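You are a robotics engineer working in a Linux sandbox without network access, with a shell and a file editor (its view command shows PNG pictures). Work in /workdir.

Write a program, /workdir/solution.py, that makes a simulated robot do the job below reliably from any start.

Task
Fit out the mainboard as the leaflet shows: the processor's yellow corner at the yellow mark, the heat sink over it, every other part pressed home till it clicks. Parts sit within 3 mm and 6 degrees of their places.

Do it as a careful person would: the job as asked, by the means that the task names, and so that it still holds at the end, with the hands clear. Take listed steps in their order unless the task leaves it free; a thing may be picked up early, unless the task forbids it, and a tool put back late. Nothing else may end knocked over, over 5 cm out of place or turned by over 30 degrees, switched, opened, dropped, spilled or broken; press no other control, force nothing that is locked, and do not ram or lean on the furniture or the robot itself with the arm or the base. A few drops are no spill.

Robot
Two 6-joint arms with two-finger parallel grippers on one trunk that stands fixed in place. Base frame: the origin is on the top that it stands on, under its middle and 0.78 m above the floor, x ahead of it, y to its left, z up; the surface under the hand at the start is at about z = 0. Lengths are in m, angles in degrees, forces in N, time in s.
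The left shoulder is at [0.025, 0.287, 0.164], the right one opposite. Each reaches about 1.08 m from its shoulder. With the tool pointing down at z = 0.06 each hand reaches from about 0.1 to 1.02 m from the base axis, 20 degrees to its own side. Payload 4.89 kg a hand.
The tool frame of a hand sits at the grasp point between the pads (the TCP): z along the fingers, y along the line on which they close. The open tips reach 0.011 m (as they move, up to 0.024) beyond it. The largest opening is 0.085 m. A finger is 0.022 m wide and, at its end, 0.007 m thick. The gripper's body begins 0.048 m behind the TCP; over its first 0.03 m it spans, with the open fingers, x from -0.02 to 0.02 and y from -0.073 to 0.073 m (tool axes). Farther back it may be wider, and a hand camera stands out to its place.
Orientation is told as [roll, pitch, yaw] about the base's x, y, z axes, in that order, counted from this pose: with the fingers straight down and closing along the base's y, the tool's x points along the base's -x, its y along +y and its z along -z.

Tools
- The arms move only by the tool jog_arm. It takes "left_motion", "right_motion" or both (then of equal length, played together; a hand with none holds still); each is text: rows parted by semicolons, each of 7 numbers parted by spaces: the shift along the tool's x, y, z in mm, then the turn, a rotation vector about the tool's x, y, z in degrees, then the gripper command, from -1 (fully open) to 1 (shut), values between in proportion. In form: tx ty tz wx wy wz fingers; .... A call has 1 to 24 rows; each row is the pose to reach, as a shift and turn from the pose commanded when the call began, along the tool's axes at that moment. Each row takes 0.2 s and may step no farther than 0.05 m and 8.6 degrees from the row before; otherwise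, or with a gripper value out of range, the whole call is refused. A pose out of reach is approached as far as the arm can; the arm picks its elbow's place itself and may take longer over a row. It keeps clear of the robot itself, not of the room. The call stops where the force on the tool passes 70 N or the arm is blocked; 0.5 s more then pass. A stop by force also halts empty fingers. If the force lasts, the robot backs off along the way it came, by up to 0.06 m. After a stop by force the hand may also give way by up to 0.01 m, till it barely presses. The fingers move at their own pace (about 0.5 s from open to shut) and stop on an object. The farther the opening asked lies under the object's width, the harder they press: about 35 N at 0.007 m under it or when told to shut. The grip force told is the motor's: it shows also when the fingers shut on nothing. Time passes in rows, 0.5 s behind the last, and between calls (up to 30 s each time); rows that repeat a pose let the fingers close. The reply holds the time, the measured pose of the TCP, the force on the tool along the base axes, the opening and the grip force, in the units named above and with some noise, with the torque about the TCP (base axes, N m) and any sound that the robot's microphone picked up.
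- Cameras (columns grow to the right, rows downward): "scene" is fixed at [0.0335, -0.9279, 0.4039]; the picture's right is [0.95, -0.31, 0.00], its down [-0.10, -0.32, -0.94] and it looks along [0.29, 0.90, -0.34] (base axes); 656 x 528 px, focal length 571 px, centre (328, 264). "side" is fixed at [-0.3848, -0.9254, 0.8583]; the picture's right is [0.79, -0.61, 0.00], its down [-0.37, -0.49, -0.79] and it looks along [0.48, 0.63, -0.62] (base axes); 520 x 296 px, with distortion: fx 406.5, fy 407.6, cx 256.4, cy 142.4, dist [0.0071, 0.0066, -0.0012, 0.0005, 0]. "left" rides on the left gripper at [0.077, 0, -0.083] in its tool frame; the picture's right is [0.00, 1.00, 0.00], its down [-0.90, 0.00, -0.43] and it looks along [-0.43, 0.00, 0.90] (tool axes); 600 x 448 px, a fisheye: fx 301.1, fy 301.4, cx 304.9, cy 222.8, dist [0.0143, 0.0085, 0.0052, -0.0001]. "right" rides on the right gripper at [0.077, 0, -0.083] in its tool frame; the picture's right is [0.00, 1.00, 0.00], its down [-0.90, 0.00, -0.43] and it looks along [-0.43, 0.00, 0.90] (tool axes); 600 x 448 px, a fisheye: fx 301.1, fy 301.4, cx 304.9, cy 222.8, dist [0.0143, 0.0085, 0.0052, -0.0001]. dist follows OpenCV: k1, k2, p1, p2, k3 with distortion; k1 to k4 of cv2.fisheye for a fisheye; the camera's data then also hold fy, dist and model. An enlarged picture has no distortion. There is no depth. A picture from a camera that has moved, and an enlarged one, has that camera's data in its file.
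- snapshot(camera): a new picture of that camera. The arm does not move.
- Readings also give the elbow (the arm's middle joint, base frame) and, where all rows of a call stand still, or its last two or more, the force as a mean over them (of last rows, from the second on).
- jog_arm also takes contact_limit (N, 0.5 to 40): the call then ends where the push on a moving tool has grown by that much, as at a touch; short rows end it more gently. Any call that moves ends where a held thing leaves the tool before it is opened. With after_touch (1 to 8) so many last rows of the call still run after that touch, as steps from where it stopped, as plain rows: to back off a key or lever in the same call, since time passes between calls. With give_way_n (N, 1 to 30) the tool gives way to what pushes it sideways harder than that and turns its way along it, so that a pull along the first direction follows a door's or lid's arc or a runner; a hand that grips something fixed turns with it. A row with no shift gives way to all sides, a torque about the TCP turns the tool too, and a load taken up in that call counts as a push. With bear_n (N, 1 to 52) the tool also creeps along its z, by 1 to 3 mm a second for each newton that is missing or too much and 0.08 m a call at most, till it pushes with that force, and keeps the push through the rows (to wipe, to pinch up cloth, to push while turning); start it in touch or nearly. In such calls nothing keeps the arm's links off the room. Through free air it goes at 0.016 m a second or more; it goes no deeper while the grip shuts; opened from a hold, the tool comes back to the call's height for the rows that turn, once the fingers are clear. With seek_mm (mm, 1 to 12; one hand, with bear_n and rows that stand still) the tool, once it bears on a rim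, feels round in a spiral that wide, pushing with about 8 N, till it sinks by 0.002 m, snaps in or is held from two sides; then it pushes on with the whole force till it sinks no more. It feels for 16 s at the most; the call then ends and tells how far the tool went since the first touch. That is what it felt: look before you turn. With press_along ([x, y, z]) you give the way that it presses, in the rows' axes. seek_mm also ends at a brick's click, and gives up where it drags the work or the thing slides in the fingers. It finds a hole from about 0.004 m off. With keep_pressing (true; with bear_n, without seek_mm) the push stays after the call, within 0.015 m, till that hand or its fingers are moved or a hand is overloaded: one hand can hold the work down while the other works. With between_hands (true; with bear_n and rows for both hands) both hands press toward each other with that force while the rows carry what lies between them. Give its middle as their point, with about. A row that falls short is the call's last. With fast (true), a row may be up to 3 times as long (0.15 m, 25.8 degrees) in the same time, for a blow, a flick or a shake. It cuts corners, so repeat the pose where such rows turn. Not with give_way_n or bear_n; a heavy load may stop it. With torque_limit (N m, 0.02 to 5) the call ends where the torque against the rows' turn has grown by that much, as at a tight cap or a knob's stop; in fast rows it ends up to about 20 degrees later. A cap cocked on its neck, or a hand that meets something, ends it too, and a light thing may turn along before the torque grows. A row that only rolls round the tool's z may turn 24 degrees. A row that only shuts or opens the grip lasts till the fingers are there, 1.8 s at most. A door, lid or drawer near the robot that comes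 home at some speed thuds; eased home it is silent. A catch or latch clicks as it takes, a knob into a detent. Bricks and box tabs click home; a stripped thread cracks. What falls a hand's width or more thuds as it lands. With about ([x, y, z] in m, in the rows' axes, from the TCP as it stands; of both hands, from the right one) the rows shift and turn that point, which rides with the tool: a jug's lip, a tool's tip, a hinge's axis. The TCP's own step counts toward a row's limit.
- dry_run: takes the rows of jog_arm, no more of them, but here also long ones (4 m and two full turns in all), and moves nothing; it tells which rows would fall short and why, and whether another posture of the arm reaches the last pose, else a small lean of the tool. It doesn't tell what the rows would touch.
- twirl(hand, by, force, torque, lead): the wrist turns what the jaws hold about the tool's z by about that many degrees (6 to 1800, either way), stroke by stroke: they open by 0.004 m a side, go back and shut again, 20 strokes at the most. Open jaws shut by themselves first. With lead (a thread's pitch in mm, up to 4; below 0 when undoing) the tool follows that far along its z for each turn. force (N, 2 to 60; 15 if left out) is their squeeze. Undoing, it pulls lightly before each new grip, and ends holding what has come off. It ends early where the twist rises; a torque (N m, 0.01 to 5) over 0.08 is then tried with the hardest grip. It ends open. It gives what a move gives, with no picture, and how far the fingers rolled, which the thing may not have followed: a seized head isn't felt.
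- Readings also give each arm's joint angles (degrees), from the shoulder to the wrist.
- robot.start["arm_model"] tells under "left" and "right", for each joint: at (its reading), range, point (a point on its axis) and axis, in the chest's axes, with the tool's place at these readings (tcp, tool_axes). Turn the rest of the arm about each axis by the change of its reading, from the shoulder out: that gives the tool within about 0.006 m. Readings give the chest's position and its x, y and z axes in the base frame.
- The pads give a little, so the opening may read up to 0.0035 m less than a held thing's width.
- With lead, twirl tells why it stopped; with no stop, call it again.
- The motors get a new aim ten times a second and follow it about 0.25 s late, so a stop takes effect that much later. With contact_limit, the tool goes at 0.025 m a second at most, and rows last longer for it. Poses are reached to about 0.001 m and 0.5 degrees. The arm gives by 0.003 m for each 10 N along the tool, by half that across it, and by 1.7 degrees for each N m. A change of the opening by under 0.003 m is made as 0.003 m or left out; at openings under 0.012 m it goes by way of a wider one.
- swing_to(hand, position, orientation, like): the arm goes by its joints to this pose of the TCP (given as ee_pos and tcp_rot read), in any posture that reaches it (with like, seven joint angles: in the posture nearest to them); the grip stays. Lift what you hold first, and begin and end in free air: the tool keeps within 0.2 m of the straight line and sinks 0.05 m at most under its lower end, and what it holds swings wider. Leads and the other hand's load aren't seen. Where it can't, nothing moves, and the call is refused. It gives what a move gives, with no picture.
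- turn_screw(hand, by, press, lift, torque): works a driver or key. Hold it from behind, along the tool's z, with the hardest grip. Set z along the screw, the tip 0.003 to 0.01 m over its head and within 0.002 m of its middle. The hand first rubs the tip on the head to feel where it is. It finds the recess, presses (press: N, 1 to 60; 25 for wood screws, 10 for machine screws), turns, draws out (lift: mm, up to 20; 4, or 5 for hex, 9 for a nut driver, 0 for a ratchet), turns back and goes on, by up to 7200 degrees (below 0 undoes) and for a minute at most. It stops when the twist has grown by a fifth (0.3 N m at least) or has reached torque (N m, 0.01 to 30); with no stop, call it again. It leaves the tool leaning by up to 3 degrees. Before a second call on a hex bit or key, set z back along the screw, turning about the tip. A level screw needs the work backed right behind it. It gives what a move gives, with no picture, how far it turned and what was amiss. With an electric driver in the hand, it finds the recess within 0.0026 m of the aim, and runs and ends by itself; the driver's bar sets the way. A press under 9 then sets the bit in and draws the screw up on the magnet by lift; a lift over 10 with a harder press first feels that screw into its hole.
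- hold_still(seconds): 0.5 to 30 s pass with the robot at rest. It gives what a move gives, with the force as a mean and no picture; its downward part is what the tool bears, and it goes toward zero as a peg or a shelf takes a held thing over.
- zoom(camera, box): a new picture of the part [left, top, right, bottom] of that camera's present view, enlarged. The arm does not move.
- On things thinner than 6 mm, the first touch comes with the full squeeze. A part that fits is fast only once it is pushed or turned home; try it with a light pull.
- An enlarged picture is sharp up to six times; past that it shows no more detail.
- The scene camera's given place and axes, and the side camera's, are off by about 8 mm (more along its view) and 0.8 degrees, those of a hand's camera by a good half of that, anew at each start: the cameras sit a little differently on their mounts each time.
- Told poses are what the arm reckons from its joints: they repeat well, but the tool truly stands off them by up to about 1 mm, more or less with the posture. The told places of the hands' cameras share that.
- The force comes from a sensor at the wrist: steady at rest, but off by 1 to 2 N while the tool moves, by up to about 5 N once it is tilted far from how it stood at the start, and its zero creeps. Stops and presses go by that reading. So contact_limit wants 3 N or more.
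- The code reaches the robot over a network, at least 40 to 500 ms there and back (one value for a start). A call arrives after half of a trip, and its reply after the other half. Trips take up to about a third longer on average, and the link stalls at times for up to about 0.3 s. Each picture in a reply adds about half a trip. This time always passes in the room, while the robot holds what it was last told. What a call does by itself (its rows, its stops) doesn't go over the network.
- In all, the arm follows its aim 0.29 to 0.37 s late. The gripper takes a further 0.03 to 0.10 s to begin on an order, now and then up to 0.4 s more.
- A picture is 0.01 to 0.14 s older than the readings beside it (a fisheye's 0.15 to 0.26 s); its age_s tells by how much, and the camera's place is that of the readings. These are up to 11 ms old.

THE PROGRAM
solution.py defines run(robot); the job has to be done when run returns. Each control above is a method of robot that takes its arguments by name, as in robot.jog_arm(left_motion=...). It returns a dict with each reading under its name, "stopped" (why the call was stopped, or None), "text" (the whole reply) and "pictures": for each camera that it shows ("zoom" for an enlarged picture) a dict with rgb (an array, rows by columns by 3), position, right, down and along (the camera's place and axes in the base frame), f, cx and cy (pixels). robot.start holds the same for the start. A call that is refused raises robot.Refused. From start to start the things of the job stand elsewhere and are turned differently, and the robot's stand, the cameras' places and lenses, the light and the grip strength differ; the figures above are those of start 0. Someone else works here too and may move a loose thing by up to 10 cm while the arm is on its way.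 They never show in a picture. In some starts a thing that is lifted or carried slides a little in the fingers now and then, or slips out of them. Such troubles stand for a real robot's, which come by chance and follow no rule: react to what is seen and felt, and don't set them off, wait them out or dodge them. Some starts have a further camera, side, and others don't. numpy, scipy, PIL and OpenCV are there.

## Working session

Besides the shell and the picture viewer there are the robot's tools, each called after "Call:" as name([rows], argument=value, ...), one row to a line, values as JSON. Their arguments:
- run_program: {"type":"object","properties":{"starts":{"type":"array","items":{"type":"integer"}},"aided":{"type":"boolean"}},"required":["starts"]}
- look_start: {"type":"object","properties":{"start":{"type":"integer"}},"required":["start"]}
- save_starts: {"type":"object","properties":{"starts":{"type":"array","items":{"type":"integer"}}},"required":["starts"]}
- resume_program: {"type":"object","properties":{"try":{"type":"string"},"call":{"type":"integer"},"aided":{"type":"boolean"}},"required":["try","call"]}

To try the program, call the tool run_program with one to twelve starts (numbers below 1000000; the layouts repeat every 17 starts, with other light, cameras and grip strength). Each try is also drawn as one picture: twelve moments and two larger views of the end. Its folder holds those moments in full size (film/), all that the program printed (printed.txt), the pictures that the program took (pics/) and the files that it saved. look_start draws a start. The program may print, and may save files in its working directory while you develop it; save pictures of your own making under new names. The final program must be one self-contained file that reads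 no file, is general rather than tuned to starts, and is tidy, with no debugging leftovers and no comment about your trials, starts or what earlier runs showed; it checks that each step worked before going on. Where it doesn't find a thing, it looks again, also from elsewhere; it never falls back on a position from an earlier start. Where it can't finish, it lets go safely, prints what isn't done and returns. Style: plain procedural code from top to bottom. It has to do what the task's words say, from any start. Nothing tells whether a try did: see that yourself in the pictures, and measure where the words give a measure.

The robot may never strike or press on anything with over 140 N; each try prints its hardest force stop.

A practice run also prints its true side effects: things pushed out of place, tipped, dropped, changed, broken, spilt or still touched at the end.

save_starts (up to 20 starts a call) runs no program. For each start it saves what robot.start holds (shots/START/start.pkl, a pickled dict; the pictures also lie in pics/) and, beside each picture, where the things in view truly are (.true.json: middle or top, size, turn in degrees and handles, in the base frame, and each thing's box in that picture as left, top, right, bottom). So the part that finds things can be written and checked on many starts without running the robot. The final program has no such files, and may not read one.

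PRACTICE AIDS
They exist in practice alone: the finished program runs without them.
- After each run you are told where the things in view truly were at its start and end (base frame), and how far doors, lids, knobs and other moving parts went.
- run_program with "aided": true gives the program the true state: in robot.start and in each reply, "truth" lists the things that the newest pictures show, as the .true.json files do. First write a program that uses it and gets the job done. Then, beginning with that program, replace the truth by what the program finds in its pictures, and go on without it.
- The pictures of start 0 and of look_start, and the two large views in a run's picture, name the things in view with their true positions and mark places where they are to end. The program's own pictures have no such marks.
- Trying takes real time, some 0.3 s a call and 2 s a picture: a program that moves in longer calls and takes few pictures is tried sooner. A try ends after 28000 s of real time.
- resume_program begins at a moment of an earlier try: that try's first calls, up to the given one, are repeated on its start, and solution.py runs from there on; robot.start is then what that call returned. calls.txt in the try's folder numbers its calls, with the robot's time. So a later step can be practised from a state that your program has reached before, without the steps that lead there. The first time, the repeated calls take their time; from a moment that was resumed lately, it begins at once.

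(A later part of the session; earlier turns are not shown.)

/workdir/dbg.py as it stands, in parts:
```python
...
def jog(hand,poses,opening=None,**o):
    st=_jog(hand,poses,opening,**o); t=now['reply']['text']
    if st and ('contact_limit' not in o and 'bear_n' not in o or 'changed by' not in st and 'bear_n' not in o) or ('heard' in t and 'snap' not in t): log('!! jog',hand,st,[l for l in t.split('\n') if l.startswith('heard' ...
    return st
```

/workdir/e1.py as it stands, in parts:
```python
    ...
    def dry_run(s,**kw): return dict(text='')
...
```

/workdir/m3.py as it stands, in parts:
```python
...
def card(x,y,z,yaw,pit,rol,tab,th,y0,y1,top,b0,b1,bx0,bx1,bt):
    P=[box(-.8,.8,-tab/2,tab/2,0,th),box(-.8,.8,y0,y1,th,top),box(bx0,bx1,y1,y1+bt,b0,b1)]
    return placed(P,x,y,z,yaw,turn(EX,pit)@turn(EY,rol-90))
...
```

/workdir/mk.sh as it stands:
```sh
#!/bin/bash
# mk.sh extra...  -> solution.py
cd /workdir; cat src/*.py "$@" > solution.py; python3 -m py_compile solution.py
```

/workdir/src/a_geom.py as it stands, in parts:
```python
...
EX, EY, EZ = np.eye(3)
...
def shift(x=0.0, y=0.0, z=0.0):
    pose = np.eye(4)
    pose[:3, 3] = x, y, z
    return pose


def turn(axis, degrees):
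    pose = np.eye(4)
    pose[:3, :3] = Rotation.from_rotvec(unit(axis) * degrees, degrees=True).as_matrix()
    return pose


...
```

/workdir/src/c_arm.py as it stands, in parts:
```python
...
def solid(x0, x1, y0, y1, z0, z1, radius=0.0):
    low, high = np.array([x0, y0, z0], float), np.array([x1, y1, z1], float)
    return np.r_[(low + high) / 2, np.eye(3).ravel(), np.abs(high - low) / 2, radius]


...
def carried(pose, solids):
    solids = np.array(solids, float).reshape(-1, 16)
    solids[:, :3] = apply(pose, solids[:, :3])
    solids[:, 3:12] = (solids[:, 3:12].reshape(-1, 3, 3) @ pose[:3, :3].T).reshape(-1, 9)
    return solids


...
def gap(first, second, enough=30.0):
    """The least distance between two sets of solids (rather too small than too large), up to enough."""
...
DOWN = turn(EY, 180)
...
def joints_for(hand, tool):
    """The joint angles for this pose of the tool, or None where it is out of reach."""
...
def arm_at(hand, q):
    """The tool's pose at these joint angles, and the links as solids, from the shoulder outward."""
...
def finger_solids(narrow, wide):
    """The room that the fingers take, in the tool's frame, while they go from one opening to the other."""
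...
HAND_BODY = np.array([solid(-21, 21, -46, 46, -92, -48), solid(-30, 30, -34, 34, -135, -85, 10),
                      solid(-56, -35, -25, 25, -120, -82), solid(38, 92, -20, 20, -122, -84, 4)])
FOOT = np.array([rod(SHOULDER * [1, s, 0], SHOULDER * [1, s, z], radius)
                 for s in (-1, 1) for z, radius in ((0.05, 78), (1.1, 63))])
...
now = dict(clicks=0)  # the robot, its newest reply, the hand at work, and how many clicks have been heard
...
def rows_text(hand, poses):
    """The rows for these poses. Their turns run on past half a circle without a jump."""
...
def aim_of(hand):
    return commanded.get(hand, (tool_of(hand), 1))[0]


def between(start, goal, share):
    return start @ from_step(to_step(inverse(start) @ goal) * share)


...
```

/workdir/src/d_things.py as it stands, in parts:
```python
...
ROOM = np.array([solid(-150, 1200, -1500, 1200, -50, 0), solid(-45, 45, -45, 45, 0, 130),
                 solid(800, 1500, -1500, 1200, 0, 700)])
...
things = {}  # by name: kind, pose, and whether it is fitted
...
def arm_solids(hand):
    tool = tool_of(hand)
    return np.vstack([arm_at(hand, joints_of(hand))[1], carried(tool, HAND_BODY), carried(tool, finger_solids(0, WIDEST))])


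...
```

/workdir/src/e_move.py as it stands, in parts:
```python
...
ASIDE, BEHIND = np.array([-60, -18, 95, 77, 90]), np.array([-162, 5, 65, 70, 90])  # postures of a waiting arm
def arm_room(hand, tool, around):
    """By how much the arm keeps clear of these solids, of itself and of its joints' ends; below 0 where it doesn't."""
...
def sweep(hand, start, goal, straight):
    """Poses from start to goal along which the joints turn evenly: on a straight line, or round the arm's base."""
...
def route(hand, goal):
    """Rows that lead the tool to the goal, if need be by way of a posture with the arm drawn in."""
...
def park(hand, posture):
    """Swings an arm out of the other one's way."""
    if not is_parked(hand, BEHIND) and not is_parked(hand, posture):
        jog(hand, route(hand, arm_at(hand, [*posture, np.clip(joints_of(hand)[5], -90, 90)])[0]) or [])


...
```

View /workdir/v/t.png

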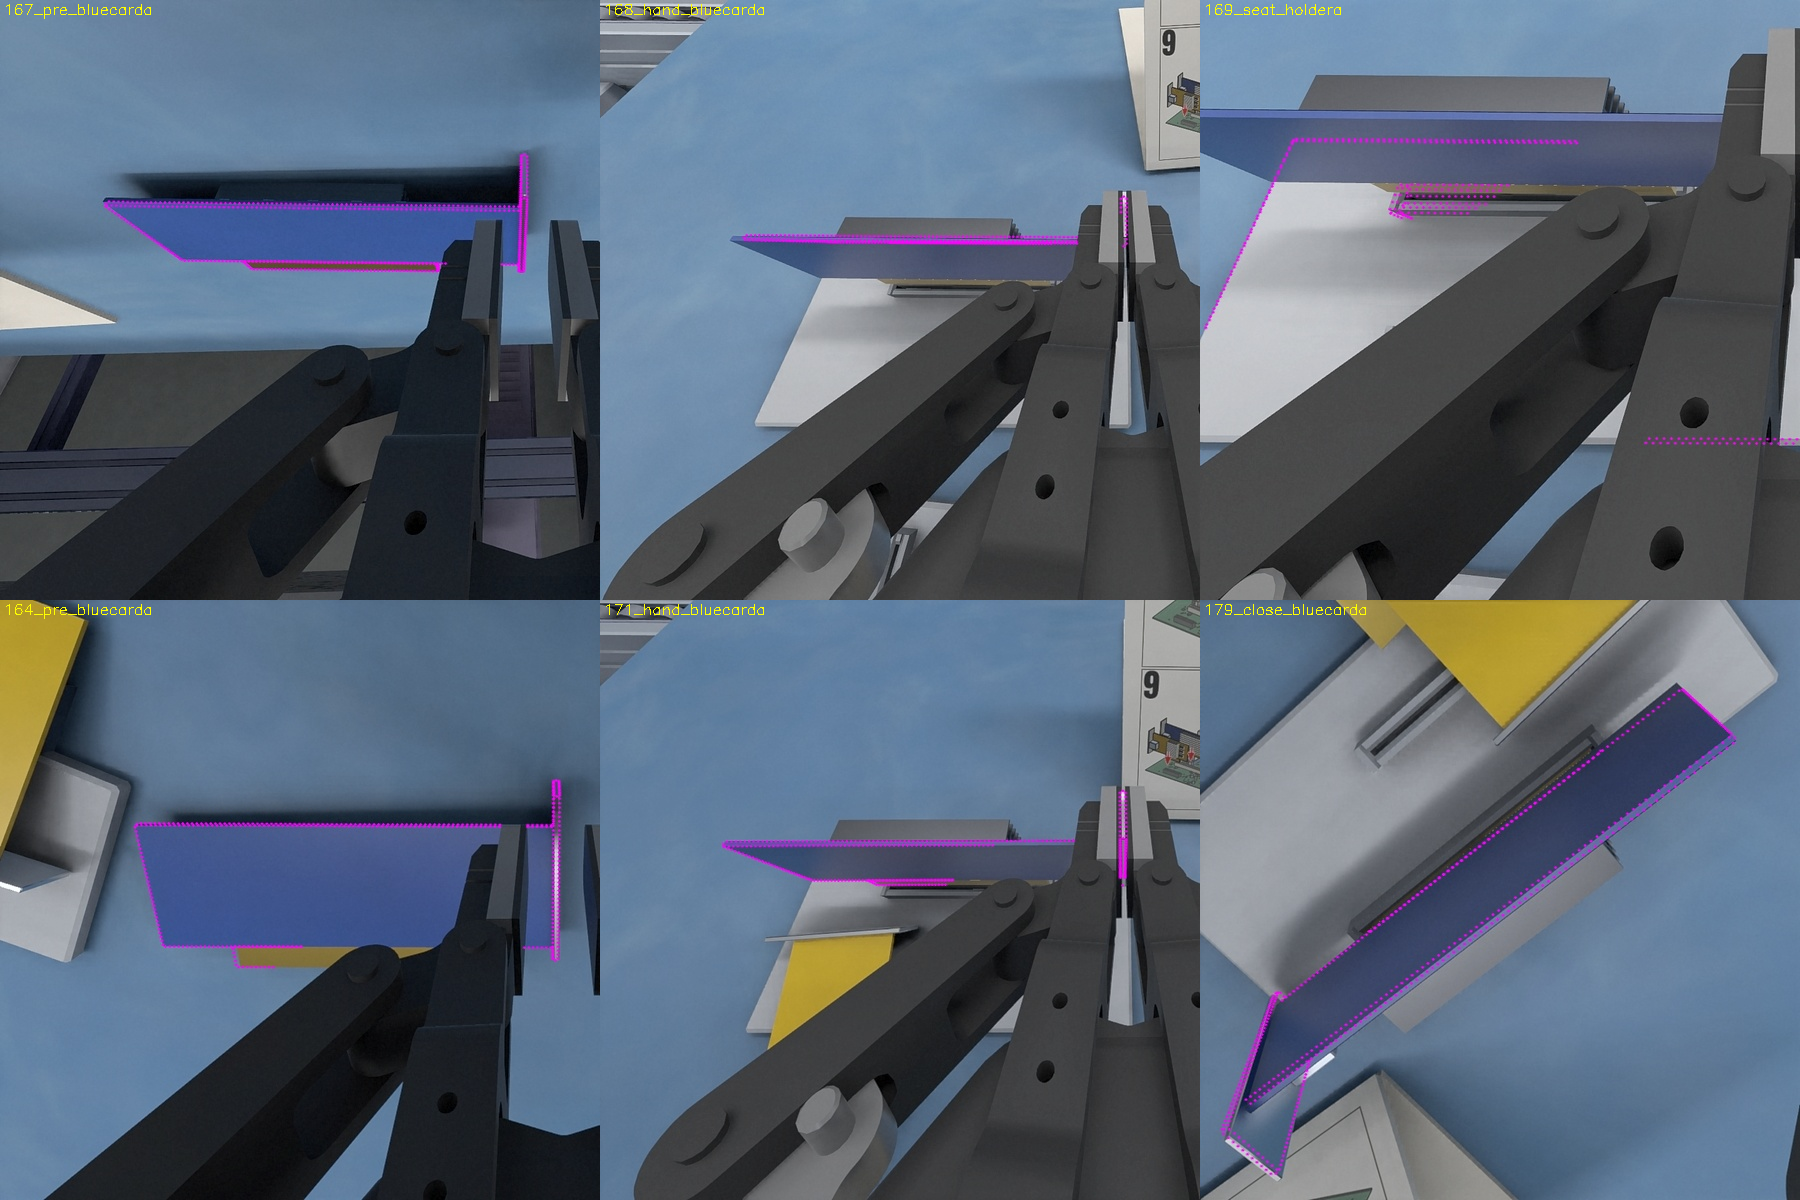

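```bash
cd /workdir
cat > x1.py <<'EOF'

def robot_agrees(hand,poses): return True
def run(robot):
    now.update(robot=robot, reply=robot.start, hand=None)
    things['leaflet']=dict(kind='leaflet',pose=shift(3000))
    rng=np.random.default_rng(1); out=[]; hand='left'
    park('right',BEHIND); jog(hand,route(hand,arm_at(hand,[20,-10,100,90,90,0])[0]))
    other=arm_solids('right'); t0=time.time()
    while len(out)<700 and time.time()-t0<500:
        lean=rng.choice([0,0,20,35,50,65]); az=rng.uniform(0,360)
        goal=shift(rng.uniform(0,560),rng.uniform(-540,560),rng.uniform(28,90))@turn(turn(EZ,az)[:3,0],lean)@turn(EZ,rng.uniform(0,360))@DOWN
        q=joints_for(hand,goal)
        if q is None or arm_room(hand,goal,np.vstack([ROOM,FOOT,other]))<-10: continue
        links=arm_at(hand,q)[1]; end=np.vstack([carried(goal,HAND_BODY),carried(goal,finger_solids(85,85))])
        near=min(gap(np.vstack([links[1:],end]),np.vstack([other,FOOT[:2],solid(-45,45,-45,45,0,400)[None]]),60),gap(np.vstack([links[4:],end]),np.vstack([links[:2],FOOT]),60))
        if near>45: continue
        start=aim_of(hand); over=shift(z=max(start[2,3]-goal[2,3],0)*.7)@goal
        a=sweep(hand,start,over,False)
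        if a is None: continue
        rows=a[6::6]+[between(over,goal,s) for s in np.linspace(0,1,15)[1:]]
        if any(joints_for(hand,p) is None for p in rows): continue
        try: t=robot.dry_run(**rows_text(hand,rows))['text']
        except robot.Refused as e: continue
        out.append((rows,t))
    pickle.dump((out,other),open('probe.pk','wb')); print(len(out),sum('short' in t for _,t in out))
EOF
./mk.sh dbg.py x1.py; grep -A60 "^\[1044\] blocked" runs/018_start0/log.txt | grep "PLAN\|TROUB\|DONE" | cut -c1-110; grep "PLAN push pin 1" runs/018_start0/log.txt | cut -c1-110
```

```text
[1046] note TROUBLE push pin 1 something in the way
[1066] == PLAN push pin 1 left (1, -90, 1) cost 1.86 to None [ 210. -313.    7.  -69.   69.   69.] cpu 171
[1090] note TROUBLE push pin 1 something in the way
[1114] == PLAN push pin 3 right (1, 60, 0) cost 2.50 to tray [100. -68.  17.   0.   0.  60.] cpu 175
[1142] == PLAN push pin 3 right (1, 0, 0) cost 2.00 to round heat sink [-40. -40.   3.  -0.  -0. -90.] cpu 177
[1171] note DONE push pin
[1182] == PLAN push pin 1 left (1, -90, 1) cost 1.86 to None [ 210. -313.    7.  -69.   69.   69.] cpu 183
[1205] note TROUBLE push pin 1 something in the way
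[1224] == PLAN push pin 1 left (1, -90, 0) cost 1.86 to None [ 218. -230.    7. -127.    0.  127.] cpu 187
[1249] note TROUBLE push pin 1 something in the way
[1271] == PLAN push pin 4 right (1, -90, 0) cost 1.86 to None [ 560. -197.    7.   69.   69.  -69.] cpu 196
[865] == PLAN push pin 1 left (1, -90, 1) cost 1.86 to None [ 210. -313.    7.  -69.   69.   69.] cpu 150
[912] == PLAN push pin 1 left (1, -90, 0) cost 1.86 to None [ 218. -230.    7. -127.    0.  127.] cpu 155
[1023] == PLAN push pin 1 left (1, -90, 0) cost 1.86 to None [ 218. -230.    7. -127.    0.  127.] cpu 166
[1066] == PLAN push pin 1 left (1, -90, 1) cost 1.86 to None [ 210. -313.    7.  -69.   69.   69.] cpu 171
[1182] == PLAN push pin 1 left (1, -90, 1) cost 1.86 to None [ 210. -313.    7.  -69.   69.   69.] cpu 183
[1224] == PLAN push pin 1 left (1, -90, 0) cost 1.86 to None [ 218. -230.    7. -127.    0.  127.] cpu 187
[1371] == PLAN push pin 1 left (1, -90, 0) cost 1.86 to None [ 218. -230.    7. -127.    0.  127.] cpu 206
[1417] == PLAN push pin 1 left (1, -90, 1) cost 1.86 to None [ 210. -313.    7.  -69.   69.   69.] cpu 212
[1462] == PLAN push pin 1 left (1, -90, 1) cost 1.86 to None [ 210. -313.    7.  -69.   69.   69.] cpu 218
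[1508] == PLAN push pin 1 left (1, -90, 0) cost 1.86 to None [ 218. -230.    7. -127.    0.  127.] cpu 224
[1553] == PLAN push pin 1 left (1, -75, 0) cost 3.31 to None [ 218. -230.    7. -127.    0.  127.] cpu 230
[1606] == PLAN push pin 1 left (1, 60, 0) cost 2.50 to tray [ 100. -104.   17.    0.    0.   60.] cpu 233
[1667] == PLAN push pin 1 right (1, 0, 1) cost 2.16 to round heat sink [-40.  40.   3.   0.   0. -45.] cpu 243
```

Call:
run_program(starts=[0], aided=true)

```text
start 0: the program ran to its end; ended at 109 s after 703 calls; force stops 0; side effects: none; picture: runs/019_start0/film.png
truly, at the start (base frame, m): processor middle [0.288, -0.214, 0.017], turned -89.0 degrees; round heat sink middle [0.526, -0.253, 0.018], turned -93.0 degrees; chipset heat sink middle [0.309, -0.4, 0.013], turned -123.0 degrees; regulator heat sink middle [0.339, -0.17, 0.012], turned 10.0 degrees; regulator heat sink middle [0.335, -0.263, 0.015], turned 88.0 degrees; coin cell middle [0.289, -0.272, 0.017], turned -89.0 degrees; beeper middle [0.634, -0.313, 0.007], turned 167.0 degrees; red memory stick middle [0.233, 0.27, 0.026], turned -76.0 degrees; red memory stick middle [0.24, 0.244, 0.026], turned -76.0 degrees; red memory stick middle [0.246, 0.218, 0.026], turned -76.0 degrees; red memory stick middle [0.253, 0.192, 0.026], turned -76.0 degrees; push pin middle [0.372, -0.452, 0.007], turned -112.0 degrees; push pin middle [0.21, -0.436, 0.007], turned -57.0 degrees; push pin middle [0.509, -0.155, 0.007], turned -125.0 degrees; push pin middle [0.449, -0.172, 0.007], turned 117.0 degrees; processor fan middle [0.491, -0.385, 0.008], turned 95.0 degrees
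truly, at the end (base frame, m): processor middle [0.288, -0.214, 0.017], turned -89.0 degrees; round heat sink middle [0.526, -0.253, 0.018], turned -93.0 degrees; chipset heat sink middle [0.309, -0.4, 0.013], turned -123.0 degrees; regulator heat sink middle [0.339, -0.17, 0.012], turned 10.0 degrees; regulator heat sink middle [0.335, -0.263, 0.015], turned 88.0 degrees; coin cell middle [0.289, -0.272, 0.017], turned -89.0 degrees; beeper middle [0.634, -0.313, 0.007], turned 167.0 degrees; red memory stick middle [0.233, 0.27, 0.026], turned -76.0 degrees; red memory stick middle [0.24, 0.244, 0.026], turned -76.0 degrees; red memory stick middle [0.246, 0.218, 0.026], turned -76.0 degrees; red memory stick middle [0.253, 0.192, 0.026], turned -76.0 degrees; push pin middle [0.372, -0.452, 0.007], turned -112.0 degrees; push pin middle [0.21, -0.436, 0.007], turned -57.0 degrees; push pin middle [0.509, -0.155, 0.007], turned -125.0 degrees; push pin middle [0.449, -0.172, 0.007], turned 117.0 degrees; processor fan middle [0.491, -0.385, 0.008], turned 95.0 degrees
700 25
```

```bash
cd /workdir && ls && wc -l src/*.py
```

```text
__pycache__
a1.py
a2.py
a3.py
a4.py
ba.py
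bak
base.py
cal_left_1.npy
cal_right_1.npy
dbg.py
dev.py
e1.py
e2.py
e3.py
e4.py
e5.py
ed.py
grid.py
lib.py
m1.py
m2.py
m3.py
meas.py
mk.sh
mock.py
mont.py
noroute.pk
p1.py
par.sh
pics
probe2.pk
probe3.pk
q1.py
q2.py
q3.py
q4.py
q5.py
runs
s1.py
shots
show.sh
solution.py
src
start0
sumlog.py
sweep.py
t1.py
t10.py
t11.py
t2.py
t3.py
t4.py
t5.py
t6.py
t7.py
t8.py
t9.py
v
x1.py
x_common.py
  137 src/a_geom.py
  113 src/b_fit.py
  236 src/c_arm.py
  148 src/d_things.py
  127 src/e_move.py
   95 src/f_look.py
  197 src/g_plan.py
  115 src/h_calib.py
  244 src/h_find.py
  228 src/i_handle.py
  242 src/j_job.py
 1882 total
```

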